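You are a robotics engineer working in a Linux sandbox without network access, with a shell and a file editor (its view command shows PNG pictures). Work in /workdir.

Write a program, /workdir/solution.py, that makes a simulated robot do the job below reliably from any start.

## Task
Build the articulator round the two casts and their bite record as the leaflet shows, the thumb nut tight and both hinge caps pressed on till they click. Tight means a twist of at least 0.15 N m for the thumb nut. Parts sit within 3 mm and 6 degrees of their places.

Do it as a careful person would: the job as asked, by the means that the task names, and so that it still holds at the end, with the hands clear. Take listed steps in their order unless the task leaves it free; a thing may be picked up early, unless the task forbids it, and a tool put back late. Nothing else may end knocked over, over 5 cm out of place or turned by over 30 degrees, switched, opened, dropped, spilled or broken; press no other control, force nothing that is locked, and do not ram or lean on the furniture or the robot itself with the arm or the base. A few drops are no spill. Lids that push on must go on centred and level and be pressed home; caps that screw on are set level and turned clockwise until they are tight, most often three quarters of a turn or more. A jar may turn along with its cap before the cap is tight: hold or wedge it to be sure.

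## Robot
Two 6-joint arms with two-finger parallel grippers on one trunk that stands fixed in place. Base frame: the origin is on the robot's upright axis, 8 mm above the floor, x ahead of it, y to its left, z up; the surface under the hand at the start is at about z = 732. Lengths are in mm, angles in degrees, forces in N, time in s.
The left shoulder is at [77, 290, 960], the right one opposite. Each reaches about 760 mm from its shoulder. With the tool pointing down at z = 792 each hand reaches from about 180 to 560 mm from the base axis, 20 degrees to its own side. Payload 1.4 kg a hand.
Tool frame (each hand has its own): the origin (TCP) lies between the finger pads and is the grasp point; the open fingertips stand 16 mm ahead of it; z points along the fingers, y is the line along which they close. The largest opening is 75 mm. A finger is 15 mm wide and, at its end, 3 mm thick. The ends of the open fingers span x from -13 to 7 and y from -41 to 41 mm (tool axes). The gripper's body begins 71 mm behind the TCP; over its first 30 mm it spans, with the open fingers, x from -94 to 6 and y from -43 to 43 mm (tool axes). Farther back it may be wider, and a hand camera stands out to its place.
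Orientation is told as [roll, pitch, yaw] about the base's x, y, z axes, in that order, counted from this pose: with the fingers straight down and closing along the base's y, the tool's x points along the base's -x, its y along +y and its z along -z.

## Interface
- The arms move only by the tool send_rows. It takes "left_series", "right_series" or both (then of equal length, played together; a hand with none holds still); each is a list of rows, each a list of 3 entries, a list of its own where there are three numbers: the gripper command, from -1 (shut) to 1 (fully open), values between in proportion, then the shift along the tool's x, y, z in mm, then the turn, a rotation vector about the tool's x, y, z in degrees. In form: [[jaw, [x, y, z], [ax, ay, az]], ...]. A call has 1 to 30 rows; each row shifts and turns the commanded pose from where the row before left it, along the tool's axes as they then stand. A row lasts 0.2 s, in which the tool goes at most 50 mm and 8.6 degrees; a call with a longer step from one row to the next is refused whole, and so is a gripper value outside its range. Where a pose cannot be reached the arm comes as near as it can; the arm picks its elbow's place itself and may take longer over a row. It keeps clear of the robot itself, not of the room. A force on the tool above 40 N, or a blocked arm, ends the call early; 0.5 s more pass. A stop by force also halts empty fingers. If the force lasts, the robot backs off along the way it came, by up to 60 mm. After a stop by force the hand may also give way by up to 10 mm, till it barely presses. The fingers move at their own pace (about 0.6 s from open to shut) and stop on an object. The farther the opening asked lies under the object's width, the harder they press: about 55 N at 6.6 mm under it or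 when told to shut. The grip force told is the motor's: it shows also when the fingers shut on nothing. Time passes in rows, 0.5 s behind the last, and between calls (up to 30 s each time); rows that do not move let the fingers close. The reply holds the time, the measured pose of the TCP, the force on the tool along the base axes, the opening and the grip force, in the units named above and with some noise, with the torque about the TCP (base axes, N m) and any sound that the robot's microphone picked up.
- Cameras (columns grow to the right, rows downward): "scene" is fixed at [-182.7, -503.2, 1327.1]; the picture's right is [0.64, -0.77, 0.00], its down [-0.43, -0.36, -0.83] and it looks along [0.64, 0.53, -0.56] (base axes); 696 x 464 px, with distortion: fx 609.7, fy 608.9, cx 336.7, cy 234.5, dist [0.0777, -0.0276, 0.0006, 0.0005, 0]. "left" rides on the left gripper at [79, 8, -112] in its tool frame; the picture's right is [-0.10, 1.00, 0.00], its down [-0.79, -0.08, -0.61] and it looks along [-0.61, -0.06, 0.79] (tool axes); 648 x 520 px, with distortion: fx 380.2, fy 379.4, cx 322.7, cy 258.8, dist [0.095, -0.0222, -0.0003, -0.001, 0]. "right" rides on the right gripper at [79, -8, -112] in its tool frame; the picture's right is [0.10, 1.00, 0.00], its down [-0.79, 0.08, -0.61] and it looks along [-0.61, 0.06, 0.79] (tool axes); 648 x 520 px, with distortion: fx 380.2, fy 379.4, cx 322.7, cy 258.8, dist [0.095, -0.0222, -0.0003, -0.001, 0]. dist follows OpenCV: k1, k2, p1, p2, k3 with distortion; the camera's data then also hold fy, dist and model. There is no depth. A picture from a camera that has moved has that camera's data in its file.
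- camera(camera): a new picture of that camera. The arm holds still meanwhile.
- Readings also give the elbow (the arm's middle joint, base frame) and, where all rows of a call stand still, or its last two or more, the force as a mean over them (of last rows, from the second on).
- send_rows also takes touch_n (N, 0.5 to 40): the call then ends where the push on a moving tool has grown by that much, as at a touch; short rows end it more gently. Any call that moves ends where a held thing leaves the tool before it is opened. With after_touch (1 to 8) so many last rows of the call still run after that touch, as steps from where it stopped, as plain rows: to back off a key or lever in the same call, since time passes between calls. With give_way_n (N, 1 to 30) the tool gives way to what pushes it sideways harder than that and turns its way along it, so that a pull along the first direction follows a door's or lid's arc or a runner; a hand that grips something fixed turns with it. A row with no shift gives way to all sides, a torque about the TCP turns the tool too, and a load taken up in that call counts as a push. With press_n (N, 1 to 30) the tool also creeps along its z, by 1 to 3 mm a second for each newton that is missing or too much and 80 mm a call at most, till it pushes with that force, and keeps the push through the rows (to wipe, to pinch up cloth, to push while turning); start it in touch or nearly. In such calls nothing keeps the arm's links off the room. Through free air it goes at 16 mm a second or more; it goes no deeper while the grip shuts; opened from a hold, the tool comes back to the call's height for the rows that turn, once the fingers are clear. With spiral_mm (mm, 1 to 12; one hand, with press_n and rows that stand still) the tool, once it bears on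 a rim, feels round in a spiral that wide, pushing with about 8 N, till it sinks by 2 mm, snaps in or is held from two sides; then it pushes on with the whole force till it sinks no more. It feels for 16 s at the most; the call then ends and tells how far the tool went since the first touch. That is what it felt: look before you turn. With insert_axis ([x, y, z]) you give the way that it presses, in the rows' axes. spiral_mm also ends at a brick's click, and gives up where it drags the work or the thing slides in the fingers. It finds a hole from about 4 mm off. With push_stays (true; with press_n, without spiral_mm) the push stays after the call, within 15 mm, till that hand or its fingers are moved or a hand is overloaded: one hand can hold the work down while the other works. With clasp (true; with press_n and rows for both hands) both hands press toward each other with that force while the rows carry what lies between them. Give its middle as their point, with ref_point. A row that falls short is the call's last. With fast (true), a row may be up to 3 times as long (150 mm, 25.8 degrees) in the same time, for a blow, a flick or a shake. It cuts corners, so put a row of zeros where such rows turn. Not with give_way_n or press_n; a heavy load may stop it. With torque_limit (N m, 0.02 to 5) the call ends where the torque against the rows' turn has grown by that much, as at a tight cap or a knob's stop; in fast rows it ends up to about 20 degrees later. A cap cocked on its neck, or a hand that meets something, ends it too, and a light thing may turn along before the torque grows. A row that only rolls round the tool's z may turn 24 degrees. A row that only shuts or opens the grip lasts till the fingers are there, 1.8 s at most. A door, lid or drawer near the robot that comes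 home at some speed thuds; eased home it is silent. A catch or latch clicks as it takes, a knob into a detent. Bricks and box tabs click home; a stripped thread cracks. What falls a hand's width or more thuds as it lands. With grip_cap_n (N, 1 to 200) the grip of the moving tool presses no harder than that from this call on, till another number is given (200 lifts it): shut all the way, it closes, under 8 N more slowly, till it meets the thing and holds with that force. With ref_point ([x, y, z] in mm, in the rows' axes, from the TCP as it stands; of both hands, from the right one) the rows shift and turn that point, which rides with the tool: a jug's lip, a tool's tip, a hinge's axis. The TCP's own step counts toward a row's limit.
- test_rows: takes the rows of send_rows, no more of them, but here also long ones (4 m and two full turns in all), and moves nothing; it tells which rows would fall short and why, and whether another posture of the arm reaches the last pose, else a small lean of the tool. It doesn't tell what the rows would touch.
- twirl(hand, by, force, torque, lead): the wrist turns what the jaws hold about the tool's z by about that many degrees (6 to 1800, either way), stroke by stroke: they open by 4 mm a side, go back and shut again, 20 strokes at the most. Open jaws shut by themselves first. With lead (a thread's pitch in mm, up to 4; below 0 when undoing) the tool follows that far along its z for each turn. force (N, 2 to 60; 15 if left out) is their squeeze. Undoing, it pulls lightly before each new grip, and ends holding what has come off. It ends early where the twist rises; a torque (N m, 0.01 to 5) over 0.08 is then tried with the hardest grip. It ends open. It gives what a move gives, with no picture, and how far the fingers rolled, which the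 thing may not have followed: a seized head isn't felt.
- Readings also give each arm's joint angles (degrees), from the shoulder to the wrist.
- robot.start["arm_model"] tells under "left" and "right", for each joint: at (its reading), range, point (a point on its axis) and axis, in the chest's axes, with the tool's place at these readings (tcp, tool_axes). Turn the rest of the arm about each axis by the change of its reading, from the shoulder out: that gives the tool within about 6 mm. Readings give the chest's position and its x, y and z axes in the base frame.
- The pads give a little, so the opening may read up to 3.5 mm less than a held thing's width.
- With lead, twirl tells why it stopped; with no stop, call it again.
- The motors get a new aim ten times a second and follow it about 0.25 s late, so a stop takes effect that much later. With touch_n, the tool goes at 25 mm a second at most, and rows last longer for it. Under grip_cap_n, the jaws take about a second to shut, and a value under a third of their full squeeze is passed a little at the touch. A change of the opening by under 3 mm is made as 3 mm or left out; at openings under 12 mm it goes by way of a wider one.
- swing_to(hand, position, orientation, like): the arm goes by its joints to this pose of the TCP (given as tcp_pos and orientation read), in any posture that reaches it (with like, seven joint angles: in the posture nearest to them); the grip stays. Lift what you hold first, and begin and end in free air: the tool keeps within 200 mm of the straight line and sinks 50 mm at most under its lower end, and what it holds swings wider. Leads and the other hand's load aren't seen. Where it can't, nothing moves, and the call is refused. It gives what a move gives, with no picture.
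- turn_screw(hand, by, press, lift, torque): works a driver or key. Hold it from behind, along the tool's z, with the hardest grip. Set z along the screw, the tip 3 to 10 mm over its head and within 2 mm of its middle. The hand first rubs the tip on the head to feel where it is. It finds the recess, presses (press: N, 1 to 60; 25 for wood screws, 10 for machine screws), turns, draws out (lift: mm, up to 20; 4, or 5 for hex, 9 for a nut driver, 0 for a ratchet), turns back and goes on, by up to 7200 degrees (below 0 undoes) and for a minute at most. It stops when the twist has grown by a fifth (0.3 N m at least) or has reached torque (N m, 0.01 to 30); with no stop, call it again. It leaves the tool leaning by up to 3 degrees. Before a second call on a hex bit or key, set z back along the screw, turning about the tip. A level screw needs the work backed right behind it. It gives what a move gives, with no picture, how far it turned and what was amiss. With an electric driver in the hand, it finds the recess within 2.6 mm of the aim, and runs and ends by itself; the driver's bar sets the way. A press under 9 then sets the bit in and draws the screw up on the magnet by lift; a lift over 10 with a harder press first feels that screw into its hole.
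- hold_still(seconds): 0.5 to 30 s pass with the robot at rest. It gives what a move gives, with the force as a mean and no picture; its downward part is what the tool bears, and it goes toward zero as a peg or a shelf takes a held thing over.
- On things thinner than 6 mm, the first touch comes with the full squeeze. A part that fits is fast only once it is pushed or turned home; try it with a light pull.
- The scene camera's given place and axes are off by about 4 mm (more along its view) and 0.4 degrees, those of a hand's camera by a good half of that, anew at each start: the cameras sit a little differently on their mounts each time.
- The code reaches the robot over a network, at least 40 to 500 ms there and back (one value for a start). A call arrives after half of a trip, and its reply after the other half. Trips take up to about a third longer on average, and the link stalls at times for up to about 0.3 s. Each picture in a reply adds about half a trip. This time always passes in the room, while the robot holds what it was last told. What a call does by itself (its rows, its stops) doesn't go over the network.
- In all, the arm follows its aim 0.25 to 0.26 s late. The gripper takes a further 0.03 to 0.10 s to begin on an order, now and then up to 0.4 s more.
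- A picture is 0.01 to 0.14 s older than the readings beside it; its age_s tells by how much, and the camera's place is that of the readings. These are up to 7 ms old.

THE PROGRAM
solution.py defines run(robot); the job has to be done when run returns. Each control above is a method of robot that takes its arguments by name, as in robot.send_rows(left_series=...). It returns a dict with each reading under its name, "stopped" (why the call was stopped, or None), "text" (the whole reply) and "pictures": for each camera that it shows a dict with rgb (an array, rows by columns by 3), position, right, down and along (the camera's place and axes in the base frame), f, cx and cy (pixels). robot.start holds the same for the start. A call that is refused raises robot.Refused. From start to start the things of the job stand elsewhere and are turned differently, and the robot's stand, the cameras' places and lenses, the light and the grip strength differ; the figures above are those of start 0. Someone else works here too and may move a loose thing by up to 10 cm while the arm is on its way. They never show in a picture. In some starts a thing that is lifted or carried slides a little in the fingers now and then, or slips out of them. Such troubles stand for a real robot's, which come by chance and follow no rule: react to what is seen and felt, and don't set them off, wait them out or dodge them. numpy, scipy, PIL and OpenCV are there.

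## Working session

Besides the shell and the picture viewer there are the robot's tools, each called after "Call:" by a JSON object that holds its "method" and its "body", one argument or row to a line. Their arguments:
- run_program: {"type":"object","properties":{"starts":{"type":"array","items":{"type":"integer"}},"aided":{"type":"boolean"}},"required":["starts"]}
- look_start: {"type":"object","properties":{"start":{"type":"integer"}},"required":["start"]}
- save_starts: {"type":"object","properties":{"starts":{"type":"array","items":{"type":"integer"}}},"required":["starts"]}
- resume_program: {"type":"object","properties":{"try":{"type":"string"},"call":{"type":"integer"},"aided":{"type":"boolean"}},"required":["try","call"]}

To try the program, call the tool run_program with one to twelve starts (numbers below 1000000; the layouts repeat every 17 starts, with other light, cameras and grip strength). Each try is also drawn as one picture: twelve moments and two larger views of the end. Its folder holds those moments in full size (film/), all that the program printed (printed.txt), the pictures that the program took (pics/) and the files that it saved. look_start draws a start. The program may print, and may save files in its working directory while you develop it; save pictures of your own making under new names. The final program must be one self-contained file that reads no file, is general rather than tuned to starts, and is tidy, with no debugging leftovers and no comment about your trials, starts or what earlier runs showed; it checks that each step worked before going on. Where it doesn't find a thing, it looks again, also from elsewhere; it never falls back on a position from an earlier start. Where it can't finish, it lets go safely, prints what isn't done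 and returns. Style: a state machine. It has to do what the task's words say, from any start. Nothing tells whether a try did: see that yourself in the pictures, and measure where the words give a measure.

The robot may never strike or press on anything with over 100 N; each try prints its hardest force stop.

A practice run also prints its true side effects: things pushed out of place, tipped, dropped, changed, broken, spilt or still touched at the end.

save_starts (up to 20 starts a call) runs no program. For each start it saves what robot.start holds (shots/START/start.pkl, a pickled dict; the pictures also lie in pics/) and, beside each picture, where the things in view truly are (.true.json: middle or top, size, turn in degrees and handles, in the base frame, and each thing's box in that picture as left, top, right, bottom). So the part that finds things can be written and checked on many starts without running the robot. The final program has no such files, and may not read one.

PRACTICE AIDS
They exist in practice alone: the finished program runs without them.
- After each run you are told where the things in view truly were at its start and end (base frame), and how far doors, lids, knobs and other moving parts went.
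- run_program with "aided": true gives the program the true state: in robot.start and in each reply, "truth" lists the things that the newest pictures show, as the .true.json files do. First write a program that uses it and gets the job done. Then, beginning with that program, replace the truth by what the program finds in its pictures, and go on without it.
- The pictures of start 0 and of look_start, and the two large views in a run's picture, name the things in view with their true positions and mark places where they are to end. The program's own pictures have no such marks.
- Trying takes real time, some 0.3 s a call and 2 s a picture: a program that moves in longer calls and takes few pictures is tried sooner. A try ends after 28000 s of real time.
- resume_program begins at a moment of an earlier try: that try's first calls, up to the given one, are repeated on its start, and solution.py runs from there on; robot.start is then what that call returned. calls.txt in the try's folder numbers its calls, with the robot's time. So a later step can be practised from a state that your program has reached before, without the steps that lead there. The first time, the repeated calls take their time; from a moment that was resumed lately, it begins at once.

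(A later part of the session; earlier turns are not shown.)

```bash
cd /workdir && cat src/g_hand.py src/h_world.py
```

```text
# ---------------------------------------------------------------------------
# Moving a soft arm exactly: commands lead the joints by their friction and load
# ---------------------------------------------------------------------------

class Setback(Exception):
    """A step did not work."""


CAMERA_MOUNT = {"left": from_twist([80.49, 7.14, -111.49, -0.4973, -0.54676, 1.60152]),
                "right": from_twist([79.49, -6.96, -111.98, -0.53443, -0.48377, 1.41511])}
STIFFNESS = np.radians([80, 80, 80, 10, 10, 10])              # N m per degree
FRICTION = np.array([0.3, 1.35, 0.72, 0.62, 0.6, 0.6])        # degrees that a moving joint trails
SMALLEST_STEP = np.array([0.25, 0.17, 0.6, 0.14, 0.15, 0.5])  # degrees; smaller steps are lost in stick and slip
WIDE_OPEN = 75.0
PAD = np.array([0.0, 0.0, 10.0])


class Hand:
    def __init__(self, robot, belief, name):
        self.robot, self.name = robot, name
        self.reply = robot.start
        self.linkage = Linkage(belief, name, self.read_joints())
        self.tool = Node(belief, self.linkage, np.eye(4), spread(0.5, 0.1))
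        self.camera = Node(belief, self.tool, CAMERA_MOUNT[name], spread(2.5, 0.25))
        self.told_mount = inverse(self.read_pose()) @ View(robot.start["pictures"][name]).told
        self.command, self.load, self.friction = self.joints, np.zeros(6), FRICTION
        self.opening, self.squeeze = WIDE_OPEN, 30.0
        self.in_step, self.sounds = False, []
        self.other = None

    def reading(self, what):
        return np.array(self.reply[f"{self.name}_{what}"], float)

    def read_pose(self):
        turn = Rotation.from_euler("xyz", self.reading("orientation"), degrees=True)
        return pose(self.reading("tcp_pos"), turn.as_matrix() @ DOWNWARD)

    def read_joints(self):
        """The joint angles, with the rounding of their readings taken out by way of the pose's."""
        joints, told = np.delete(self.reading("joint angles"), 2), self.read_pose()
        points, axes, tool = chain(self.name, joints)
        slopes = np.c_[np.radians(np.cross(axes, tool[:3, 3] - points)), axes, np.eye(6)].T
        misses = np.r_[told[:3, 3] - tool[:3, 3], np.degrees(to_twist(told @ inverse(tool))[3:]), np.zeros(6)]
        return joints + np.linalg.lstsq(slopes, misses, rcond=None)[0]

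    @property
    def joints(self):
        return self.linkage.joints

    @property
    def gap(self):
        return float(self.reading("finger_gap"))

    def joints_for(self, tool):
        return self.linkage.joints_for(tool @ inverse(self.tool.rest))

    def tool_at(self, joints):
        return self.linkage.tool_at(joints) @ self.tool.rest

    def take(self, reply):
        self.reply = reply
        self.sounds += re.findall("snap|click|pop", str(reply.get("heard")))
        self.linkage.follow(self.read_joints())

    def picture(self):
        view = View(self.robot.camera(camera=self.name)["pictures"][self.name])
        self.linkage.follow(backward(self.name, view.told @ inverse(self.told_mount)))
        return view

    def synchronise(self):
        """Makes the commanded pose a known one; rows only tell steps from it."""
        if self.in_step:
            return
        here = self.read_pose()
        try:
            self.take(self.robot.swing_to(hand=self.name, position=self.reading("tcp_pos").tolist(),
                                          orientation=self.reading("orientation").tolist()))
            self.in_step = True
        except self.robot.Refused:
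            return
        self.command = backward(self.name, here)

    def rows_to(self, command):
        for count in itertools.count(1):
            poses = [forward(self.name, joints) for joints in np.linspace(self.command, command, count + 1)]
            steps = np.array([to_twist(inverse(a) @ b) for a, b in zip(poses, poses[1:])])
            if norm(steps[:, :3]).max() < 48 and norm(steps[:, 3:]).max() < np.radians(8.4):
                self.command, jaw = command, 2 * self.opening / WIDE_OPEN - 1
                return [[jaw, step[:3].tolist(), np.degrees(step[3:]).tolist()] for step in steps]

    def send(self, commands, **options):
        rows = [row for command in commands for row in self.rows_to(command)]
        for first in range(0, len(rows), 30):
            series = {f"{self.name}_series": rows[first:first + 30]}
            self.take(self.robot.send_rows(**series, grip_cap_n=self.squeeze, **options))
            reasons = [f"{key}: {text}" for key, text in self.reply.items()
                       if text and (key.startswith("stopped") or "out of reach" in key)]
            if reasons:
                self.command, self.in_step = self.joints, False
                raise Setback(reasons[0])

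    def follow(self, path, push=0.0, point=PAD, free=True, **options):
        """Goes through these joint angles and comes to rest, all the while pushing down at a point of the tool."""
        before, path = self.joints, np.vstack([self.joints, path, *[path[-1]] * 3])
        way = np.tanh(np.diff(path[:-3], axis=0) / 0.02)
        lead = self.friction * np.vstack([0.8 * way[0], way, way[-1], way[-1], 0.4 * way[-1]])
        if push:
            lead += [self.lead_for(joints, point, -push * UP) for joints in path]
        self.send(path + self.load + lead, **options)
        if free:
            steady = np.abs(way[-3:].mean(0)) > 0.95
            short = np.clip(path[-1] - self.joints, -1, 1) * steady * np.where(np.abs(path[-1] - before) > 1.5, 1, 0.6)
            self.load = self.load + 0.55 * short
            self.friction = np.clip(self.friction + 0.15 * short * way[-1], 0.7 * FRICTION, 1.6 * FRICTION)

    def line(self, start, goal, pace):
        """Joint angles along a straight way between two sets of them, pace mm apart."""
        a, b = self.tool_at(start), self.tool_at(goal)
        count = int(max(norm(b[:3, 3] - a[:3, 3]), 4 * np.abs(goal - start).max()) / pace) + 1
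        swung = np.linspace(start, goal, count + 1)[1:]
        straight = np.array([self.joints_for(pose(position, self.tool_at(joints)[:3, :3]))
                             for joints, position in zip(swung, np.linspace(a[:3, 3], b[:3, 3], count + 1)[1:])])
        return straight if min(map(leeway, straight)) > -1 else swung

    def glide(self, goal, pace=8.0, free=True):
        joints = self.joints_for(goal)
        if leeway(joints) < -4:
            raise Setback("the arm does not reach there")
        self.follow(self.line(self.joints, joints, pace), free=free)

    def missing(self, goal, point):
        """The shift of a point of the tool, and the turn, that would bring the tool to the goal."""
        here = self.tool.placed
        return np.r_[apply(goal, point) - apply(here, point), to_twist(goal @ inverse(here))[3:]]

    def lead_for(self, joints, point, force, twist=0.0):
        """The lead of the joints for a force at a point of the tool and a twist about the upright."""
        torques = joint_torques(self.name, joints, force, apply(forward(self.name, joints), point))
        return (torques + twist * chain(self.name, joints)[1][:, 2]) / STIFFNESS

    def step_to(self, goal, point, slack=1.0):
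        """The joints' step to a goal near by; where the elbow or the trunk joint would jump, the wrist makes up for it."""
        twists = self.linkage.twists(self.joints)
        twists[:3] += np.cross(twists[3:].T, apply(self.tool.placed, point)).T
        weights, missing, moving = np.array([1, 1, 0.6, 30, 30, 50]), self.missing(goal, point), np.ones(6, bool)
        for joint in (2, 0, 0):
            step = np.linalg.lstsq(weights[:, None] * twists * moving, weights * missing, rcond=1e-6)[0]
            moving[joint] = abs(step[joint]) > SMALLEST_STEP[joint]
        moving &= np.abs(step) > SMALLEST_STEP * [1, slack, 1, slack, slack, slack]
        return moving * (step + np.sign(step) * JOINT_PLAY + self.linkage.play)

    def creep(self, goal, point, push=0.0, free=True):
        path = np.linspace(self.joints, self.joints + self.step_to(goal, point), 3)[1:]
        self.follow(path, push, point, free)

    def settle(self, goal, point=PAD, slack=1.0):
        for _ in range(6):
            step = self.step_to(goal, point, slack)
            if not step.any():
                return
            if np.abs(step).max() > 3:
                self.glide(goal)
            else:
                self.creep(goal, point)

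    def lean(self, path, push, point=PAD, twist=0.0):
        """Aims at these joint angles in turn, pushing down at a point of the tool and twisting clockwise."""
        commands = [joints + self.load + self.lead_for(joints, point, -push * UP, -twist) for joints in path]
        self.send(commands if len(commands) > 1 else [(self.command + commands[0]) / 2, commands[0]])

    def relax(self):
        self.lean([self.joints], 0.0)

    def set_jaws(self, opening, squeeze=None):
        self.opening, self.squeeze = float(np.clip(opening, 0, WIDE_OPEN)), squeeze or self.squeeze
        self.send([self.command] * (3 if opening else 7))


# ---------------------------------------------------------------------------
# Finding the things and keeping track of them
# ---------------------------------------------------------------------------

MODEL_ERROR = spread(0.15, 0.1)
ANYWHERE = spread([40, 40, 0.15], [0.15, 0.15, 15])
NUDGED = spread([4, 4, 0.1], [0.1, 0.1, 5])
PLAY = spread([1.5, 1.5, 0.5], [0.8, 0.8, 2])
SLID = spread(3, 5)
SLIDING = spread([6, 0.3, 7], [1.5, 9, 1.5])
LEVEL = np.linalg.inv(spread([1e3, 1e3, 0.6], [0.9, 0.9, 1e3]))
GOOD_FIT = 0.5


def in_fingers(rest, doubt):
    """A doubt about the pads, in the axes of the thing that they hold."""
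    carry = adjoint(inverse(rest) @ pose(PAD))
    return carry @ doubt @ carry.T


class Thing(Node):
    def __init__(self, belief, name, kind, seat=None, base=None):
        self.name, self.kind, self.shape, self.seat, self.base = name, kind, kind.shape, seat, base
        self.found = self.set_on = self.fastened = False
        super().__init__(belief, None, np.eye(4), np.zeros((6, 6)))

    def attach(self, parent, rest, doubt):
        super().attach(parent, rest, self.possible(doubt))

    def possible(self, doubt):
        """A round thing's turn about its own axis neither shows nor matters."""
        keep = np.array([1, 1, 1, 1, 1, self.kind.period != ROUND])
        return doubt * keep * keep[:, None]

    @property
    def middle(self):
        return apply(self.placed, self.shape.middle)

    @property
    def done(self):
        return self.set_on and (self.fastened or self.kind not in (NUT, CAP))

    def misfit(self, place):
        """The shift of its middle, its turn and its tilt, counted from a place."""
        off = inverse(place) @ self.placed
        turn = 0.0 if self.kind.period == ROUND else wrap(yaw_of(off), self.kind.period)
        return self.middle - apply(place, self.shape.middle), turn, tilt_of(off)

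    def sits(self, place, limits):
        shift, turn, tilt = self.misfit(place)
        if self.kind in (NUT, CAP) and not self.fastened:
            shift, tilt = (shift - np.clip(shift[2], 0, self.kind.proud - 1) * UP) * [0.45, 0.45, 1], tilt / 2
        return norm(shift) < limits[0] and np.hypot(turn, tilt) < limits[1]

    def turns(self):
        return [upright(0, 0, 0, yaw) for yaw in np.arange(0, 360, self.kind.period)]


class World:
    def __init__(self, robot):
        self.robot, self.belief = robot, Belief()
        self.bench = Node(self.belief, None, pose((0, 0, 738)), spread([0, 0, 15], [0.03, 0.03, 0]))
        self.left, self.right = self.hands = [Hand(robot, self.belief, name) for name in SIDE]
        self.left.other, self.right.other = self.right, self.left
        self.frame, self.leaflet, self.stand = fixtures = [
            Thing(self.belief, *named) for named in (("frame", FRAME), ("leaflet", LEAFLET), ("stand", STAND))]
        self.named = {thing.name: thing for thing in fixtures}
        for name, kind, seat, base in STEPS:
            self.named[name] = Thing(self.belief, name, kind, pose(seat), self.named[base])
        self.things = list(self.named.values())
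        self.parts = self.things[len(fixtures):]
        self.site = None

    def study_fingers(self, hand):
        """Finds how the camera sits on its mount from the outlines of the fingers."""
        fit = Fit(hand.picture(), finger_outlines(hand.gap), *self.belief.expect(hand.camera, hand.tool), reach=20)
        if fit.score > GOOD_FIT:
            self.belief.learn(hand.camera, hand.tool, fit.at, fit.information, fit.pull)

    def look(self, hand):
        """Takes a picture and learns from it; gives the things that it confirms."""
        return Sight(self, hand, hand.picture()).study()

    def jostle(self, share=0.1):
        """The frame and all that is on it may have shifted under a touch, but seated parts tend to lie level."""
        self.belief.loosen(self.frame, NUDGED / 200, 1.0)
        for part in self.parts:
            if part.parent is self.frame:
                self.belief.loosen(part, part.possible(share * PLAY), 1.0)
            if part.done:
                self.belief.learn(self.frame, part, upright(*part.rest[:2, 3], part.seat[2, 3], yaw_of(part.rest)), LEVEL)

    def place_of(self, part):
        """Where the leaflet draws the part."""
        return self.frame.placed @ part.seat

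    def seat_of(self, part):
        """The part's place, but centred on what it goes onto."""
        drawn = self.place_of(part)
        if part.base is self.frame:
            return drawn
        carried = part.base.placed @ inverse(part.base.seat) @ part.seat
        meeting = part.kind.lead + max(part.base.seat[2, 3] - part.seat[2, 3], 0) * UP
        return shifted(drawn, (apply(carried, meeting) - apply(drawn, meeting)) * [1, 1, 0])

    def on_bench(self, position):
        if self.site is None:
            return 250 < position[0] < 750 and abs(position[1]) < 400
        x, y, _ = apply(inverse(self.site), position)
        return -220 < x < 370 and -520 < y < 470


class Sight:
    """What one picture tells of the world."""

    def __init__(self, world, hand, view):
        self.world, self.belief, self.hand, self.camera, self.view = world, world.belief, hand, hand.camera, view

    def study(self):
        """Learns from the surest fits first, so that they guide the others."""
        world = self.world
        fits = {thing: self.fit(thing) for thing in world.things if thing.found and self.in_view(thing)}
        order = sorted(fits, key=lambda thing: -fits[thing].score * min(fits[thing].support, 40) ** 0.25)
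        confirmed = [thing for thing in order if fits[thing].seen > 0.15 and self.track(thing)]
        for thing in world.things:
            if not thing.found and (thing is world.frame or world.frame.parent) and self.find(thing):
                confirmed.append(thing)
        return confirmed

    def in_view(self, thing):
        middle = apply(inverse(self.camera.placed), thing.middle)
        return middle[2] > 30 and norm(middle[:2]) - thing.shape.radius < middle[2]

    def screens(self, thing, at):
        """The solids that may hide the thing, in the camera's axes."""
        screens = screens_of(gripper_shape(round(self.hand.gap)), inverse(self.camera.rest))
        middle, back = apply(at, thing.shape.middle), inverse(self.camera.placed)
        for other in self.world.things:
            if other is not thing and other.found:
                other_at = back @ other.placed
                there = apply(other_at, other.shape.middle)
                if norm(unit(there) - unit(middle)) < other.shape.radius / norm(there) + thing.shape.radius / norm(middle) + 0.05:
                    screens += screens_of(other.shape, other_at)
        return screens

    def fit(self, thing, slack=None):
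        """The best fit within the doubt, by way of a search where that spans more than a few pixels."""
        shape, view = thing.shape, self.view
        expected, doubt = self.belief.expect(self.camera, thing)
        doubt = MODEL_ERROR + (doubt if slack is None else 3 * doubt + slack)
        screens = self.screens(thing, expected)
        fits = [Fit(view, shape, expected, doubt, screens, 5)]
        if fits[0].seen > 0.15 and fits[0].score < 0.93:
            blur, guesses = fits[0].outline.variants(expected, doubt)
            if blur > 2:
                starts = search(view, shape, guesses, screens, 2 * int(min(1.5 * blur + 2, 45)), thing.kind.colour, 2)
                fits += [Fit(view, shape, expected, doubt, screens, 6, start) for _, start in starts]
        return max(fits, key=lambda fit: fit.merit)

    def track(self, thing):
        fit = self.fit(thing)
        if fit.seen < 0.2:
            return False
        loose, held = thing.parent is self.world.bench, thing.parent is self.hand.tool
        if fit.seen > 0.35 and (fit.score < 0.8 or held):
            slack = thing.possible(in_fingers(thing.rest, SLIDING) if held else NUDGED if loose else PLAY if thing.done else SLID)
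            moved = self.fit_slidden(thing, slack) if held else self.fit(thing, slack)
            if moved.merit > fit.merit + 0.08 and moved.score > GOOD_FIT + 0.05 and moved.seen > 0.3:
                self.belief.loosen(thing, slack, 1.0)
                fit = moved
        if fit.score > GOOD_FIT:
            self.learn(thing, fit)
            return True
        if loose and fit.seen > 0.5 and fit.score < 0.3 and thing is not self.world.leaflet:
            thing.found = False
        return False

    def fit_slidden(self, thing, slack):
        """A held thing slides down along the pads and turns about the line between them."""
        expected, doubt = self.belief.expect(self.camera, thing)
        screens, down = self.screens(thing, expected), self.hand.tool.placed[2, :3] * [-1, 0, -1]
        guesses = [inverse(self.camera.rest) @ pose(PAD, rot("y", turn)) @ pose(slide * down - PAD) @ thing.rest
                   for turn in (-36, -27, -19, -12, -7, -3, 0, 3, 7, 12, 19, 27, 36) for slide in range(-4, 21, 4)]
        starts = [start for _, start in search(self.view, thing.shape, guesses, screens, 8, thing.kind.colour, 4)]
        fits = [Fit(self.view, thing.shape, expected, doubt + slack + MODEL_ERROR, screens, 6, start)
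                for start in starts + [expected]]
        return max(fits, key=lambda fit: fit.merit)

    def learn(self, thing, fit):
        error = MODEL_ERROR * (100 if thing is self.world.leaflet else 1)
        self.belief.learn(self.camera, thing, fit.at, fit.information, fit.pull, error)

    def find(self, thing):
        world = self.world
        if thing.name in IN_STAND:
            return False
        bench, doubt = self.belief.expect(self.camera, world.bench)
        if thing is world.leaflet:
            site = inverse(world.bench.placed) @ world.site
            candidates, reach = [[site @ upright(x, y, 0, yaw) for x in range(190, 320, 30)
                                  for y in range(-120, 121, 40) for yaw in (-4, 0, 4)]], 24
        else:
            candidates, reach = (self.blobs if thing.kind.colour else self.sweep)(thing, bench), 16
        best = None
        for rests in candidates:
            screens = self.screens(thing, bench @ rests[0])
            guesses = [bench @ rest for rest in rests]
            for _, start in search(self.view, thing.shape, guesses, screens, reach + 2 * int(thing.shape.radius / 12) % 24,
                                   thing.kind.colour, 3):
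                rest = inverse(bench) @ start
                rest = upright(*self.on_plane(bench, start[:3, 3], 0)[:2], 0, yaw_of(rest))
                carry = adjoint(inverse(rest))
                prior = carry @ doubt @ carry.T + thing.possible(ANYWHERE) + MODEL_ERROR
                fit = Fit(self.view, thing.shape, bench @ rest, prior, screens, 8)
                if self.convincing(thing, fit) and (best is None or fit.score > best[0].score):
                    best = fit, rest
        if best is None:
            return False
        thing.attach(world.bench, best[1], ANYWHERE)
        thing.found = True
        self.learn(thing, best[0])
        if world.site is None:
            world.site = thing.placed
        if thing is world.stand:
            self.fill_stand()
        return True

    def convincing(self, thing, fit):
        if thing is self.world.leaflet:
            return fit.score > 0.45 and fit.seen > 0.2
        if fit.score < 0.6 or fit.seen < 0.6:
            return False
        if not thing.kind.colour:
            return True
        outline = fit.outline
        inner = (outline.pixels - 3 * outline.normals)[outline.contour]
        return self.view.sample(inner[None], self.view.colour(thing.kind.colour)).mean() > 0.3

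    def fill_stand(self):
        """The posts and the pin stand in the stand's holes; each is confirmed before it is gripped."""
        world = self.world
        nearer = min(world.stand.turns(), key=lambda turn: norm(apply(world.stand.placed @ turn, IN_STAND["left post"])
                                                                - world.frame.middle))
        for name, hole in IN_STAND.items():
            thing = world.named[name]
            if thing.parent in (None, world.stand):
                lean = 2.0 if thing.kind is PIN else 0.5
                thing.attach(world.stand, nearer @ pose(hole), spread([0.4, 0.4, 0.3], [lean, lean, 1.5]))
                thing.found = True

    @staticmethod
    def on_plane(bench, ray, height):
        """Where a ray meets the level plane at a height over the bench, in the bench's axes."""
        eye, way = inverse(bench)[:3, 3], ray @ bench[:3, :3]
        return eye + way * (height - eye[2]) / min(way[2], -1e-6)

    def vacant(self, thing, position):
        """Whether the thing could lie there: on the bench, and not where another thing is."""
        position = apply(self.world.bench.placed, position)
        others = [other for other in self.world.things if other.found and other is not thing]
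        solids = [solid for other in others for solid in screens_of(other.shape, other.placed)]
        return self.world.on_bench(position) and not any((planes @ np.r_[position, 1]).max() < 3 for planes in solids)

    def blobs(self, thing, bench):
        """For each patch of the thing's colour and size, the ways in which the thing might lie there."""
        mask = (self.view.colour(thing.kind.colour) > 0.5).astype(np.uint8)
        for corners in gripper_shape(round(self.hand.gap)).corners:
            hull = cv2.convexHull(self.view.project(apply(inverse(self.camera.rest), corners)).astype(np.int32))
            cv2.polylines(cv2.fillConvexPoly(mask, hull, 0), [hull], True, 0, 9)
        mask = cv2.morphologyEx(mask, cv2.MORPH_OPEN, np.ones((3, 3), np.uint8))
        _, _, stats, centres = cv2.connectedComponentsWithStats(mask)
        found = []
        for area, ray in zip(stats[1:, cv2.CC_STAT_AREA], self.view.rays(centres)[1:]):
            position = self.on_plane(bench, ray, thing.shape.middle[2])
            size = thing.shape.radius * self.view.focal[0] / max(apply(bench, position)[2], 1)
            if 0.4 < area / size ** 2 < 5 and self.vacant(thing, position):
                yaws = np.arange(0, thing.kind.period, 15 if thing.shape.radius < 60 else 7.5)
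                found.append((-area, [upright(*position[:2], 0, yaw) for yaw in yaws]))
        return [rests for _, rests in sorted(found, key=lambda item: item[0])[:5]]

    def sweep(self, thing, bench, cell=1.5):
        """The likeliest places of the thing's outline, in the picture redrawn as if taken from straight above."""
        y, x = np.mgrid[-560:660:cell, 180:860:cell].astype(np.float32)
        coarse = np.stack([x, y, np.full_like(x, thing.shape.box[1, 2])], -1)
        pixels = self.view.project(apply(bench, coarse))
        rows, columns = np.nonzero(self.view.inside(pixels))
        if not len(rows):
            return []
        window = np.s_[rows.min():rows.max() + 1, columns.min():columns.max() + 1]
        x, y, pixels = x[window], y[window], pixels[window]
        shown = padded(self.view.inside(pixels).astype(np.float32), 0)
        maps = [layer * shown for layer in edge_maps(self.view.sample(pixels))]
        points, _, outward, _, contour = thing.shape.seen_from(1e4 * UP + 1)
        chosen = np.flatnonzero(contour)[::max(1, contour.sum() // 60)]
        found = []
        for yaw in np.arange(0, thing.kind.period, 4 if thing.kind.period != ROUND else ROUND):
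            offsets = np.round(points[chosen] @ rot("z", yaw).T / cell).astype(int) + SEARCH_PAD
            score = sum(maps[b][row:row + x.shape[0]:2, column:column + x.shape[1]:2]
                        for b, (column, row, _) in zip(direction_bins(outward[chosen] @ rot("z", yaw).T), offsets))
            _, top, _, (column, row) = cv2.minMaxLoc(score)
            position = np.array([x[2 * row, 2 * column], y[2 * row, 2 * column], thing.shape.middle[2]])
            if top > 0.4 * len(chosen) and self.vacant(thing, position):
                found.append((-top, [upright(*position[:2], 0, yaw)]))
        return [rests for _, rests in sorted(found, key=lambda item: item[0])[:4]]
```

```bash
cd /workdir && cat src/i_planner.py
```

```text
# ---------------------------------------------------------------------------
# Choosing grasps and ways that are within reach and clear of everything
# ---------------------------------------------------------------------------

TILTS = (-30, -15, 0, 12, 24, 36, 46, 54)
SPARE_OPENING = 16.0
CARRY_HEIGHT = 75.0
STOPOVER_COST = 4.0
STROKE_STEP = 8.0
PARKED = np.array([-20.0, -13.0, 108.0, 60.0, 90.0, 0.0])


def block(*spans):
    return halfspaces(list(itertools.product(*spans)))


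TRUNK = [block((-200, 168), (-470, 470), (820, 905)), block((-200, 50), (-50, 50), (0, 1800))]
BENCH = block((-200, 1500), (-1500, 1500), (-100, 0))
SURROUNDINGS = [block((-400, 500), (-1200, -495), (-100, 185)), block((50, 500), (-1200, -570), (0, 420)),
                block((345, 600), (-1200, 1200), (0, 1200)), block((-200, 500), (462, 1200), (0, 70))]
WRIST_BALLS = np.array([(x, y, -88, 20) for x in (-78, -55, -32, -10) for y in (-34, -11, 11, 34)]
                       + [(-44, 0, z, 38) for z in (-120, -145, -170)]
                       + [(x, 0, -132 + 0.2 * x, 12) for x in (5, 25, 45, 62)] + [(84, 0, -119, 23)], float)


@functools.lru_cache(maxsize=None)
def gripper_balls(gap):
    """Rows of centre and radius that fill the fingers, the wrist and the camera."""
    balls, sections = [], np.array(FINGER_SECTIONS[::-1], float)
    for z in (14, 9, 3, -4, -12, -21, -32, -45, -60):
        back, inner, outer = (np.interp(z, sections[:, 0], column) for column in sections.T[1:])
        radius = (outer - inner) / 2
        for x in np.linspace(back + radius, 6.2 - radius, int((6.2 - back) / (5 + radius)) + 2):
            balls += [(x, side * (gap / 2 + inner + radius), z, radius) for side in (1, -1)]
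    return np.vstack([balls, WRIST_BALLS])


def arm_balls(hand, joints, tool_balls):
    points = chain(hand.name, joints)[0]
    links = np.vstack([np.linspace(points[2], points[3], 7), points[3:5].mean(0)])
    return (np.vstack([apply(hand.tool_at(joints), tool_balls[:, :3]), links]),
            np.r_[tool_balls[:, 3], np.full(len(links), 45.0)])


class Room:
    """All that one arm has to keep clear of, but for the part that it handles."""

    def __init__(self, world, hand, part=None):
        self.hand, self.bench = hand, world.bench.placed[2, 3]
        self.things = []
        for thing in world.things:
            if thing.found and thing is not part:
                margin = [0, 0, 0, 8 * (thing is world.leaflet)]
                self.things += [planes - margin for planes in screens_of(thing.shape, thing.placed)]
        solids = self.things + TRUNK + [BENCH @ inverse(world.bench.placed)]
        if world.site is not None:
            solids += [planes @ inverse(world.site) for planes in SURROUNDINGS]
        self.planes, self.firsts = np.vstack(solids), np.cumsum([0] + [len(planes) for planes in solids[:-1]])
        self.other = arm_balls(hand.other, hand.other.joints, gripper_balls(WIDE_OPEN)[::-3])

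    def distances(self, points):
        return np.maximum.reduceat(self.planes[:, :3] @ points.T + self.planes[:, 3:], self.firsts).min(0)

    def clearance(self, joints, tool_balls):
        centres, radii = arm_balls(self.hand, joints, tool_balls)
        between = (cdist(centres, self.other[0]) - self.other[1]).min(1) - 20
        return (np.minimum(self.distances(centres), between) - radii).min()

    def way(self, goal, held=None):
        """Legs of joint angles from here to the goal: up, across and down."""
        hand, balls = self.hand, gripper_balls(round(self.hand.gap))
        if held:
            balls = np.vstack([balls, np.c_[apply(held.rest, held.shape.skin), np.full(len(held.shape.skin), 2.0)]])
        ends = [hand.tool_at(joints) for joints in (hand.joints, goal)]
        heights = [(apply(end, balls[:, :3])[:, 2] - balls[:, 3]).min() - self.bench for end in ends]
        wanted = [min(self.clearance(hand.joints, balls) - 2, 8), 18, min(self.clearance(goal, balls) - 2, 8)]
        direct = hand.line(hand.joints, goal, 15)
        if len(direct) < 6 and min(self.clearance(joints, balls) for joints in direct) > min(wanted):
            return [direct]
        best = -np.inf, None
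        for level, pull in itertools.product(CARRY_HEIGHT + np.arange(0, 160, 25), (0, 60, 130)):
            stops = [hand.joints, *(self.above(end, level - height, pull) for end, height in zip(ends, heights)), goal]
            legs = [hand.line(a, b, pace) for a, b, pace in zip(stops, stops[1:], (15, 22, 15))]
            short = min(min(self.clearance(joints, balls) for joints in leg) - need for leg, need in zip(legs, wanted))
            if short > best[0]:
                best = short, [leg for leg, start in zip(legs, stops) if np.abs(leg[-1] - start).max() > 0.5]
            if short > 0:
                break
        if best[0] < -8:
            raise Setback("there is no clear way")
        return best[1]

    def above(self, tool, rise, pull):
        inward = unit((SHOULDER * [1, SIDE[self.hand.name], 1] - tool[:3, 3]) * [1, 1, 0])
        joints = self.hand.joints_for(shifted(tool, max(rise, 0) * UP + pull * inward))
        return np.clip(joints, JOINT_LOW + 1, JOINT_HIGH - 1)

    def vantages(self, point):
        """Poses of the tool from which its camera has a good view of the point."""
        x, y, _ = point - SHOULDER * [1, SIDE[self.hand.name], 1]
        for yaw in np.degrees(np.arctan2(y, x)) + np.array([-25, 25]):
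            for tilt, away in itertools.product((32, 20, 5, -10, 45), (150, 210)):
                tool = pose(point, rot("z", yaw) @ rot("y", -tilt) @ DOWNWARD) @ pose((0.35 * away - 36, 0, -away))
                if self.strain(tool, 0) < 3 and self.clearance(self.hand.joints_for(tool), gripper_balls(WIDE_OPEN)) > 20:
                    yield tool
                    break

    def strain(self, tool, rise):
        """How awkward it is for the arm to go straight up and down between the tool's pose and the rise above it."""
        cost = 0.0
        for lift in (0, rise):
            joints = self.hand.joints_for(shifted(tool, lift * UP))
            if leeway(joints) < 2:
                return np.inf
            cost += (max(0, 10 - leeway(joints)) / 8) ** 2 + (max(0, 60 - joints[2]) / 18) ** 2
            cost += (joints[5] / 130) ** 2 + ((joints[4] - 90) / 50) ** 2
        return cost

    def crowding(self, tool, rise, opening, watched):
        """How near the arm comes to other things there, and whether they hide the watched point."""
        balls = gripper_balls(opening).copy()
        balls[:, 3] += np.clip(0.12 * (9 - balls[:, 2]), 0, 5)
        clear = min(self.clearance(self.hand.joints_for(shifted(tool, lift * UP)), balls) for lift in (4, rise / 2, rise))
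        eye = apply(tool, self.hand.camera.rest[:3, 3]) + rise / 2 * UP
        if clear < 0.5:
            return np.inf
        return (max(0, 6 - clear) / 2) ** 2 + 0.7 * hidden(self.things, eye, watched[None])[0]


@dataclass
class Move:
    """One carry of a part; pick and place are the tool's poses in the part's axes."""
    cost: float
    hand: Hand
    grip: Grip
    pick: np.ndarray
    place: np.ndarray
    stopover: tuple = None      # what it is put on and where, if that is not yet its seat
    origin: tuple = None        # what it was taken from, and where

    @property
    def opening(self):
        return min(self.grip.width + SPARE_OPENING, WIDE_OPEN)


@dataclass
class Stroke:
    """A grasp of the nut, counted from its middle, that the hand can turn from the yaw first down to the yaw last."""
    hand: Hand
    grasp: np.ndarray
    opening: float
    first: float
    last: float
    turned: float = 0.0

    @property
    def halfway(self):
        return (self.first + self.last) / 2

    @property
    def yaw(self):
        return self.halfway + wrap(yaw_of(self.hand.tool.placed @ inverse(self.grasp)) - self.halfway)

    @property
    def middle(self):
        return (self.hand.tool.placed @ inverse(self.grasp))[:3, 3]

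    def tool(self, middle, yaw):
        return pose(middle, rot("z", yaw)) @ self.grasp

    def arc(self, middle, yaw, pace=STROKE_STEP):
        """Joint angles that turn the hand to a yaw, while it soon gets to the given middle."""
        yaw = min(yaw, self.first + 2)
        shares = np.linspace(0, 1, max(int(abs(yaw - self.yaw) / pace) + 2, 4))[1:]
        soon = np.minimum(shares * max(abs(yaw - self.yaw) / 60, 1), 1)
        return [self.hand.joints_for(self.tool(self.middle + near * (middle - self.middle), self.yaw + share * (yaw - self.yaw)))
                for share, near in zip(shares, soon)]

    def drawn_arc(self, place):
        """The rest of the stroke, degree by degree, drawing the nut toward its place."""
        draw = np.clip(2 * (place[:3, 3] - self.middle), -3, 3) * [1, 1, 0]
        return self.arc(self.middle + draw - 0.5 * UP, self.last, 1.0)


def hover(part, grip):
    """How far above its grasp the tool is clear of the part, and the part is clear of its seat."""
    return max(part.shape.box[1, 2] - grip.low + 14, 30)


def grasp_of(grip, tilt):
    """The tool's pose in the part's axes, with the fingers leaning away from the camera by the tilt."""
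    reach = 5.5 * np.cos(np.radians(tilt)) + 6 * abs(np.sin(np.radians(tilt)))
    return upright(grip.x, 0, grip.low + reach, grip.yaw) @ pose(rotation=rot("y", -tilt) @ DOWNWARD) @ pose(-PAD)


class Planner:
    def __init__(self, world, part):
        self.world, self.part = world, part
        self.rooms = [Room(world, hand, part) for hand in world.hands]
        for room in self.rooms:
            room.other = arm_balls(room.hand.other, PARKED, WRIST_BALLS)

    def holds(self, at, mouth=0.0):
        """For each hand, grip and tilt that will do for the part at that pose: the cost and the grasp."""
        table, watched = {}, apply(at, self.part.shape.middle)
        for room, grip, tilt in itertools.product(self.rooms, self.part.kind.grips, TILTS):
            rise, opening = max(hover(self.part, grip), mouth + 15), min(grip.width + SPARE_OPENING, WIDE_OPEN)
            grasps = [turn @ grasp_of(grip, tilt) for turn in self.part.turns()]
            strains = [room.strain(at @ grasp, rise) + (grip.cost + (tilt / 35) ** 2) / 2 for grasp in grasps]
            best = np.inf
            for i in np.argsort(strains):
                if strains[i] >= best:
                    break
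                cost = strains[i] + room.crowding(at @ grasps[i], rise, opening, watched)
                if cost < best:
                    best, table[room.hand, grip, tilt] = cost, (cost, grasps[i])
        return table

    @staticmethod
    def join(picks, places, stopover=None):
        moves = [Move(cost + places[key][0], *key[:2], grasp, places[key][1], stopover)
                 for key, (cost, grasp) in picks.items() if key in places]
        return min(moves, key=lambda move: move.cost, default=Move(np.inf, None, None, None, None))

    def next_move(self):
        """Straight to the seat if one grasp serves at both ends, else to a stopover from where one does."""
        part = self.part
        picks, places = self.holds(part.placed), self.holds(self.world.seat_of(part), part.kind.mouth)
        move = self.join(picks, places)
        total = move.cost
        for parent, rest in self.stopovers():
            if total < STOPOVER_COST + 2:
                break
            between = self.holds(parent.placed @ rest, 20)
            first = self.join(picks, between, (parent, rest))
            cost = first.cost + self.join(between, places).cost + STOPOVER_COST
            if cost < total:
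                move, total = first, cost
        if total == np.inf:
            raise Setback(f"no grasp takes the {part.name} to its seat")
        return move

    def stroke(self):
        """The longest clockwise turn that a hand can give the part where it is."""
        part, best = self.part, (1.0, None)
        grip = part.kind.grips[0]
        for room, tilt in itertools.product(self.rooms, (15, 8, 24, 36)):
            stroke = None
            for yaw in np.arange(176, -180, -STROKE_STEP):
                if stroke is None:
                    grasp, worth = pose(-part.shape.middle) @ grasp_of(grip, tilt), -abs(tilt - 15) / 5
                    stroke = Stroke(room.hand, grasp, grip.width + SPARE_OPENING, yaw, yaw)
                tool = stroke.tool(part.middle, yaw)
                cost = room.strain(tool, 3)
                if cost > 5 or room.crowding(tool, 10, stroke.opening, part.middle) > 6:
                    stroke = None
                    continue
                worth += 1 - cost / 8
                if worth > best[0]:
                    best = worth, replace(stroke, last=yaw)
        if best[1] is None:
            raise Setback("neither hand can turn it")
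        return best[1]

    def stopovers(self):
        world, part = self.world, self.part
        if part.kind is POST:
            for other in world.parts:
                if other.kind is POST and other is not part and other.parent is not world.frame:
                    yield world.frame, other.seat
        if part.name in IN_STAND:
            return
        reach = norm(part.shape.skin[:, :2]).max()
        grid = np.array(list(itertools.product(np.arange(-170 + reach, 150, 20), np.arange(-420, 421, 20), [0])))
        spots = apply(world.site, grid)
        solids = self.rooms[0].things
        free = np.min([(np.c_[spots + 8 * UP, np.ones(len(spots))] @ planes.T).max(1) for planes in solids], 0)
        spots = spots[free > reach + 12]
        far = norm(spots[:, :2] - [380, 0]) + 0.6 * norm(spots - part.middle)
        for _ in range(4):
            if len(spots):
                spot = spots[np.argmin(far)]
                for yaw in np.arange(0, part.kind.period, 30):
                    yield world.bench, upright(*apply(inverse(world.bench.placed), spot)[:2], 0, yaw)
                spots, far = spots[norm(spots - spot) > 70], far[norm(spots - spot) > 70]
```

```bash
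cd /workdir && cat src/j_job.py
```

```text
# ---------------------------------------------------------------------------
# The job: each state does one thing, checks it, and names the state to follow
# ---------------------------------------------------------------------------

VIEWPOINTS = ((330, 90, 1005, 15), (380, 60, 1010, 28), (290, 80, 990, 0), (290, 300, 990, 0), (370, 290, 1030, 27))
PECKS = [(0, 0), (0, 0)] + [radius * rot("z", angle)[:2, 0] for radius, angle in
                            zip((0.9,) * 4 + (1.5,) * 4, (0, 180, 90, 270, 45, 225, 135, 315))]
DIP = np.array([0, 0.45, 0, 0, 0, 0])
WITH_PLAY = (LOWER_CAST, RECORD, UPPER_CAST, ARM, NUT, CAP)
WELL_SEATED, JUST_SEATED = (2.2, 4.0), (3.0, 6.0)   # mm and degrees
MOST_SETBACKS = 8
MOST_TURNS, MOST_RETIGHTENINGS = 10, 3
BEARING_DOWN = 8.0                                  # N
BINDING, TIGHT = 0.17, 0.42                         # N m as read, of which about 0.1 is the joints' friction


class Job:
    def __init__(self, robot):
        self.robot, self.world = robot, World(robot)
        self.hand = self.world.left
        self.part = self.move = self.stroke = None
        self.retightenings = self.inspections = 0
        self.setbacks, self.silent_presses = collections.Counter(), collections.Counter()

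    def run(self):
        state = self.prepare
        while state:
            try:
                self.listen()
                state = state()
            except (Setback, self.robot.Refused) as trouble:
                print(f"{state.__name__}, {self.part.name if self.part else 'bench'}: {trouble}")
                self.setbacks[self.part] += 1
                state = self.recover if self.setbacks[self.part] <= MOST_SETBACKS + 3 else self.finish

    # What is at hand

    @property
    def held(self):
        return self.part if self.part and self.part.parent is self.hand.tool else None

    @property
    def target(self):
        if self.move.stopover:
            return self.move.stopover[0].placed @ self.move.stopover[1]
        return self.world.seat_of(self.part)

    @property
    def mouth(self):
        onto = self.move.stopover[0] if self.move.stopover else self.world.frame
        return {self.world.bench: 0, self.world.stand: 25}.get(onto, self.part.kind.mouth)

    @property
    def lead(self):
        return apply(self.part.rest, self.part.kind.lead)

    @property
    def height(self):
        return (apply(self.part.placed, self.part.kind.lead) - apply(self.target, self.part.kind.lead))[2]

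    @property
    def skew(self):
        """How far the upper cast is turned against the arm."""
        return wrap(yaw_of(self.world.named["upper cast"].placed) - yaw_of(self.world.named["arm"].placed))

    @property
    def askew(self):
        return abs(self.skew) > 2.8 and self.retightenings < MOST_RETIGHTENINGS

    def holding_at(self, height, aside=(0, 0)):
        return shifted(self.target, (*aside, height)) @ inverse(self.part.rest)

    def listen(self):
        """A cap clicks as it goes home, and pops as it comes off."""
        caps = [part for part in self.world.parts if part.kind is CAP]
        while self.hand.sounds:
            clicked = self.hand.sounds.pop(0) != "pop"
            if self.part in caps:
                self.part.fastened = clicked
            elif not clicked:
                for cap in caps:
                    cap.fastened = False

    def accept(self):
        part = self.part
        limits = WELL_SEATED if self.setbacks[part] < 2 else JUST_SEATED
        part.set_on = part.parent is self.world.frame and (part.fastened or part.sits(self.world.seat_of(part), limits))

    # Movements

    def travel(self, hand, joints):
        hand.synchronise()
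        if np.abs(joints - hand.joints).max() > 1:
            held = self.held if hand is self.hand else None
            for leg in Room(self.world, hand, held).way(joints, held):
                hand.follow(leg)

    def go_to(self, tool):
        self.travel(self.hand, self.hand.joints_for(tool))

    def take_over(self, hand, opening):
        self.travel(hand.other, PARKED)
        self.hand = hand
        hand.set_jaws(opening)

    def rise(self, by):
        self.hand.follow(self.hand.line(self.hand.joints, Room(self.world, self.hand).above(self.hand.tool.placed, by, 0), 6))

    def watch(self, complaint):
        if self.part not in self.world.look(self.hand):
            raise Setback(complaint)

    def look_over_bench(self, hands):
        for hand in hands:
            self.take_over(hand, WIDE_OPEN)
            for x, y, z, tilt in VIEWPOINTS:
                self.go_to(pose((x, SIDE[hand.name] * y, z), rot("y", -tilt) @ DOWNWARD))
                yield self.world.look(hand)

    def look_round(self, point):
        for hand in (self.hand, self.hand.other):
            self.take_over(hand, WIDE_OPEN)
            for tool in Room(self.world, hand).vantages(point):
                self.go_to(tool)
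                yield self.world.look(hand)

    def take_hold(self):
        """From now on the part rides with the tool; the fingers have squared and centred it."""
        part, move, tool = self.part, self.move, self.hand.tool
        missed = to_twist(inverse(tool.placed @ pose(PAD)) @ part.placed @ move.pick @ pose(PAD))
        rest = pose(PAD) @ from_twist(missed * [1, 0, 1, 0, 1, 0]) @ pose(-PAD) @ inverse(move.place)
        move.origin = part.parent, part.rest @ move.pick @ inverse(move.place)
        part.attach(tool, rest, in_fingers(rest, spread([0.6, 0.4, 0.5], [0.7, 1.5, 0.8])))

    def give_up_hold(self):
        parent = self.move.stopover[0] if self.move.stopover else self.world.frame
        self.part.attach(parent, inverse(parent.placed) @ self.part.placed, spread([0.6, 0.6, 1.0], 1.2))

    def align(self, gate, aside):
        """Poises the part so that a dip of the shoulder alone takes it through the height gate."""
        def poised():
            return hand.tool_at(hand.joints_for(self.holding_at(gate, aside)) - DIP)

        hand = self.hand
        for _ in range(3):
            off = hand.missing(poised(), self.lead)
            hand.settle(poised(), self.lead, 1 if norm(off[:3]) < 6 else 3)
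            if norm(off[:3]) < 6 and norm(off[3:]) < np.radians(2):
                return
            self.watch("it is not seen in the fingers")

    def lower(self, gate, aside):
        """Goes down in steps, the smallest where the part may meet something, and pushes only where it stops."""
        push, goal = 0.0, gate - 1
        while push < 6 and self.height > -4 and not self.part.fastened:
            before = self.height
            self.hand.creep(self.holding_at(goal, aside), self.lead, push, free=False)
            self.listen()
            push = push + 2.5 if before - self.height < 1 else 0
            goal = self.height - (5 if self.part.kind.proud + 2 < self.height < self.mouth - 4 else 2.5)
        self.hand.relax()
        self.world.jostle()

    def centre(self, watched, yaw=0.0):
        """Eases what the fingers hold, till the watched part is in the middle of its play."""
        for _ in range(5):
            shift, turn, _ = watched.misfit(self.world.place_of(watched) @ upright(0, 0, 0, yaw))
            if norm(shift[:2]) < 1.1 and abs(turn) < min(2, 100 / watched.shape.radius):
                return
            lift = np.clip(1 - shift[2], 0, 1.5)
            back = pose(watched.middle - shift * [1, 1, 0] + lift * UP, rot("z", -turn)) @ pose(-watched.middle)
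            self.hand.creep(back @ self.hand.tool.placed, PAD, free=False)
            self.world.jostle(0.3)
            self.world.look(self.hand)

    # States: finding and fetching

    def prepare(self):
        for hand in self.world.hands:
            self.travel(hand, PARKED)
            for opening in (WIDE_OPEN / 2, WIDE_OPEN):
                hand.set_jaws(opening)
                self.world.study_fingers(hand)
        return self.survey

    def survey(self):
        for _ in self.look_over_bench(self.world.hands):
            pass
        return self.choose

    def choose(self):
        self.part = next((part for part in self.world.parts if not part.done), None)
        if self.part is None:
            return self.inspect
        if not (self.part.found and self.world.frame.found):
            raise Setback("it is not to be seen" if self.world.frame.found else "the frame is not to be seen")
        if not self.part.set_on:
            return self.plan
        return self.reach_nut if self.part.kind is NUT else self.press

    def plan(self):
        self.move = Planner(self.world, self.part).next_move()
        return self.approach

    def approach(self):
        part, move = self.part, self.move
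        self.take_over(move.hand, move.opening)
        planned = part.placed
        self.go_to(shifted(planned @ move.pick, hover(part, move.grip) * UP))
        self.watch("it is no longer there")
        change = to_twist(inverse(planned) @ part.placed)
        return self.plan if norm(change[:3]) > 6 or norm(change[3:]) > np.radians(8) else self.grip

    def grip(self):
        part, move, hand = self.part, self.move, self.hand
        hand.settle(shifted(part.placed @ move.pick, (hover(part, move.grip) - 2) * UP), slack=4)
        hand.glide(shifted(part.placed @ move.pick, 5 * UP), 6)
        self.watch("it is not between the fingers")
        if norm(hand.missing(part.placed @ move.pick, PAD)[:2]) > 12:
            raise Setback("it has moved")
        hand.settle(part.placed @ move.pick, slack=1.2)
        hand.set_jaws(0, part.kind.squeeze)
        if not -5 < hand.gap - move.grip.width < 4:
            raise Setback(f"the fingers closed to {hand.gap} mm")
        self.take_hold()
        return self.lift

    def lift(self):
        self.rise(40 if self.part.name in IN_STAND else 25)
        self.watch("it did not come up with the fingers")
        return self.carry

    def carry(self):
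        self.go_to(self.holding_at(self.mouth + 15))
        self.watch("it is not seen in the fingers")
        if not self.world.frame.found:
            raise Setback("the frame is not where it was")
        return self.insert if norm(self.hand.missing(self.holding_at(0), self.lead)[:2]) < 15 else self.carry

    # States: fitting

    def insert(self):
        gate = self.mouth
        for aside in PECKS:
            self.align(gate, aside)
            self.lower(gate, aside)
            self.watch("it is not seen in the fingers")
            if self.height < self.part.kind.proud:
                return self.release if self.move.stopover or self.part.fastened else self.true_up
            gate = min(self.height, self.mouth)
        raise Setback("it does not go in")

    def true_up(self):
        if self.part.kind in WITH_PLAY:
            self.centre(self.part)
        return self.release

    def release(self):
        self.give_up_hold()
        self.hand.set_jaws(self.move.opening)
        self.rise(hover(self.part, self.move.grip))
        return self.verify

    def verify(self):
        self.world.jostle(0.5)
        self.watch("it is not where it was put")
        self.accept()
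        if not (self.part.set_on or self.move.stopover):
            raise Setback("it does not sit right")
        return self.choose

    # States: fastening

    def reach_nut(self):
        self.stroke = stroke = Planner(self.world, self.part).stroke()
        self.take_over(stroke.hand, stroke.opening)
        self.go_to(stroke.tool(self.part.middle + 24 * UP, stroke.halfway))
        self.watch("it is not on the stud")
        self.hand.glide(stroke.tool(self.part.middle + 4 * UP, stroke.halfway))
        return self.grip_nut

    def grip_nut(self):
        nut, hand, stroke = self.part, self.hand, self.stroke
        yaw = stroke.halfway if nut.fastened else stroke.first - 2 * STROKE_STEP
        hand.follow(stroke.arc(nut.middle + 2 * UP, yaw))
        self.world.jostle()
        self.world.belief.loosen(nut, spread([0, 0, 0.6], 0), 1.0)
        self.watch("it is not on the stud")
        hand.settle(stroke.tool(nut.middle + 1.0 * UP, yaw), slack=2)
        hand.set_jaws(0, nut.kind.squeeze / (2 if nut.fastened else 1))
        if not -4 < hand.gap - nut.kind.grips[0].width < 4:
            raise Setback(f"the fingers closed to {hand.gap} mm")
        if not nut.fastened:
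            return self.straighten_cast
        return self.slacken if self.askew else self.centre_arm

    def straighten_cast(self):
        """As long as nothing bears down on it, the upper cast turns along with the nut."""
        stroke = self.stroke
        middle = stroke.middle
        for lift in (1, 2, 3):
            self.world.jostle(0.5)
            self.world.look(self.hand)
            if -0.5 < self.skew < 3:
                break
            self.hand.follow(stroke.arc(middle + lift * UP, stroke.yaw + 1.3 * (1.5 - self.skew)), free=False)
        return self.tighten

    def tighten(self):
        """Turns on step by step, reading the twist, till the stroke ends or the nut stands against the full twist."""
        nut, hand, stroke = self.part, self.hand, self.stroke
        path = np.array([hand.joints] + stroke.drawn_arc(self.world.place_of(nut)))
        ways = np.tanh((path[np.minimum(np.arange(len(path)) + 8, len(path) - 1)] - np.roll(path, 1, 0)) / 0.02)
        at, twist, wary, firm = 0, 0.0, 0, 0
        hand.lean([hand.joints], BEARING_DOWN)
        while at < len(path) - 1 and not nut.fastened:
            steps = (8, 16, 24) if not wary else (4,) if twist < TIGHT else (1,)
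            stops = np.unique(np.minimum(at + np.array(steps), len(path) - 1))
            hand.squeeze = 60 if wary else nut.kind.squeeze
            hand.lean(path[stops] + hand.friction * ways[stops], BEARING_DOWN, twist=max(twist - 0.1, 0))
            at, twist = stops[-1], hand.reading("torque")[2]
            wary = 4 if twist > BINDING else max(wary - 1, 0)
            firm = firm + (3 if twist > TIGHT else 1) if twist > TIGHT - 0.07 else 0
            nut.fastened = firm >= 6
        hand.relax()
        return self.centre_arm if nut.fastened else self.open_nut

    def open_nut(self):
        self.hand.set_jaws(self.stroke.opening)
        self.stroke.turned += max(self.stroke.first - self.stroke.yaw, 90)
        if self.stroke.turned > MOST_TURNS * 360 and not self.part.fastened:
            self.part.set_on = False
            raise Setback("it does not get tight")
        return self.grip_nut

    def slacken(self):
        """Undoes the nut just enough for the upper cast to come free of the arm."""
        stroke = self.stroke
        self.part.fastened = False
        self.retightenings += 1
        self.hand.squeeze = 60
        self.hand.follow(stroke.arc(stroke.middle + 0.5 * UP, stroke.yaw + 36), free=False)
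        self.world.jostle()
        return self.straighten_cast

    def centre_arm(self):
        """The tight nut is a handle for the arm and the upper cast."""
        self.world.jostle(0.5)
        self.world.look(self.hand)
        if self.askew:
            return self.open_nut
        self.centre(self.world.named["arm"], -self.skew / 6)
        self.hand.relax()
        self.hand.set_jaws(self.stroke.opening)
        self.rise(24)
        self.world.jostle()
        self.watch("it is not on the stud")
        return self.choose

    def press(self):
        """Presses the cap with the shut fingers' tips, harder and harder till it clicks."""
        def touching(above):
            return shifted(attitude, cap.middle + (cap.shape.middle[2] + above) * UP) @ pose(-tip)

        self.move = move = Planner(self.world, self.part).next_move()
        cap, hand = self.part, move.hand
        attitude = pose(rotation=(self.world.seat_of(cap) @ move.place)[:3, :3])
        tip = np.array([5.5 * np.tanh(-8 * attitude[2, 0]), 0, 15.5])
        self.take_over(hand, move.opening)
        self.go_to(touching(16))
        self.watch("it is not on its post")
        hand.set_jaws(0, 30)
        hand.settle(touching(5), tip, slack=1.5)
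        for above in (1, -1.5):
            hand.creep(touching(above), tip, free=False)
        for force in range(6, 36, 4):
            hand.lean([hand.joints], force, tip)
            self.listen()
            if cap.fastened:
                break
        hand.relax()
        self.rise(20)
        hand.set_jaws(move.opening)
        return self.check_cap

    def check_cap(self):
        """A cap that gives no click when pressed again, but stands no higher than its seat, has clicked unheard."""
        cap = self.part
        self.world.jostle(0.5)
        self.world.belief.loosen(cap, spread([0, 0, 1.5], 0), 1.0)
        self.watch("it is not on its post")
        self.silent_presses[cap] += not cap.fastened
        if not cap.fastened and self.silent_presses[cap] % 2 == 0:
            cap.fastened = cap.set_on = cap.misfit(self.world.seat_of(cap))[0][2] < 1.3
        if not cap.fastened:
            raise Setback("it did not click")
        return self.choose

    def inspect(self):
        world = self.world
        world.jostle()
        for _ in self.look_round(apply(world.frame.placed, (9, 0, 70))):
            pass
        hung_on_arm = [part for part in world.parts if part.kind in (UPPER_CAST, ARM, NUT, CAP, PIN)]
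        self.inspections += 1
        if self.inspections > 3 or all(part.sits(world.place_of(part), WELL_SEATED) for part in hung_on_arm):
            return self.finish
        self.part = world.named["thumb nut"]
        return self.reach_nut

    # States: setbacks and the end

    def recover(self):
        part, hand, world = self.part, self.hand, self.world
        hand.synchronise()
        if self.held and abs(hand.gap - self.move.grip.width) < 8:
            self.rise(np.clip(self.mouth + 15 - self.height, 10, 100))
            world.belief.loosen(part, part.possible(SLID), 1.0)
            world.look(hand)
            if self.setbacks[part] % 2 == 0 or not world.frame.found:
                self.move.stopover = self.move.origin
            return self.carry
        if self.held:
            part.attach(world.bench, inverse(world.bench.placed) @ part.placed, ANYWHERE)
            part.found = False
        if hand.opening == 0:
            hand.set_jaws(hand.gap + SPARE_OPENING)
        self.rise(30)
        return self.search if self.setbacks[part] <= MOST_SETBACKS else self.finish

    def search(self):
        world = self.world
        sought = self.part if self.part and world.frame.found else world.frame
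        if sought.parent:
            sought.belief.loosen(sought, sought.possible(NUDGED if sought.parent is world.bench else SLID), 1.0)
            last = sought.middle if sought.found else np.r_[sought.middle[:2], world.bench.placed[2, 3]]
            if any(sought in seen for seen in self.look_round(last)):
                return self.choose
        sought.found = sought.set_on = False
        if not any(sought in seen for seen in self.look_over_bench((self.hand, self.hand.other))):
            raise Setback(f"the {sought.name} is nowhere to be seen")
        return self.choose

    def finish(self):
        for hand in (self.hand, self.hand.other):
            try:
                if hand.opening == 0:
                    hand.set_jaws(hand.gap + SPARE_OPENING)
                self.travel(hand, PARKED)
            except (Setback, self.robot.Refused) as trouble:
                print(f"the {hand.name} hand is not clear: {trouble}")
        for part in self.world.parts:
            if not part.set_on:
                print(f"not done: the {part.name} is not fitted")
            elif not part.done:
                print(f"not done: the {part.name} is not fastened")
            elif not part.sits(self.world.place_of(part), JUST_SEATED):
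                print(f"not done: the {part.name} sits off its place")


def run(robot):
    Job(robot).run()
```

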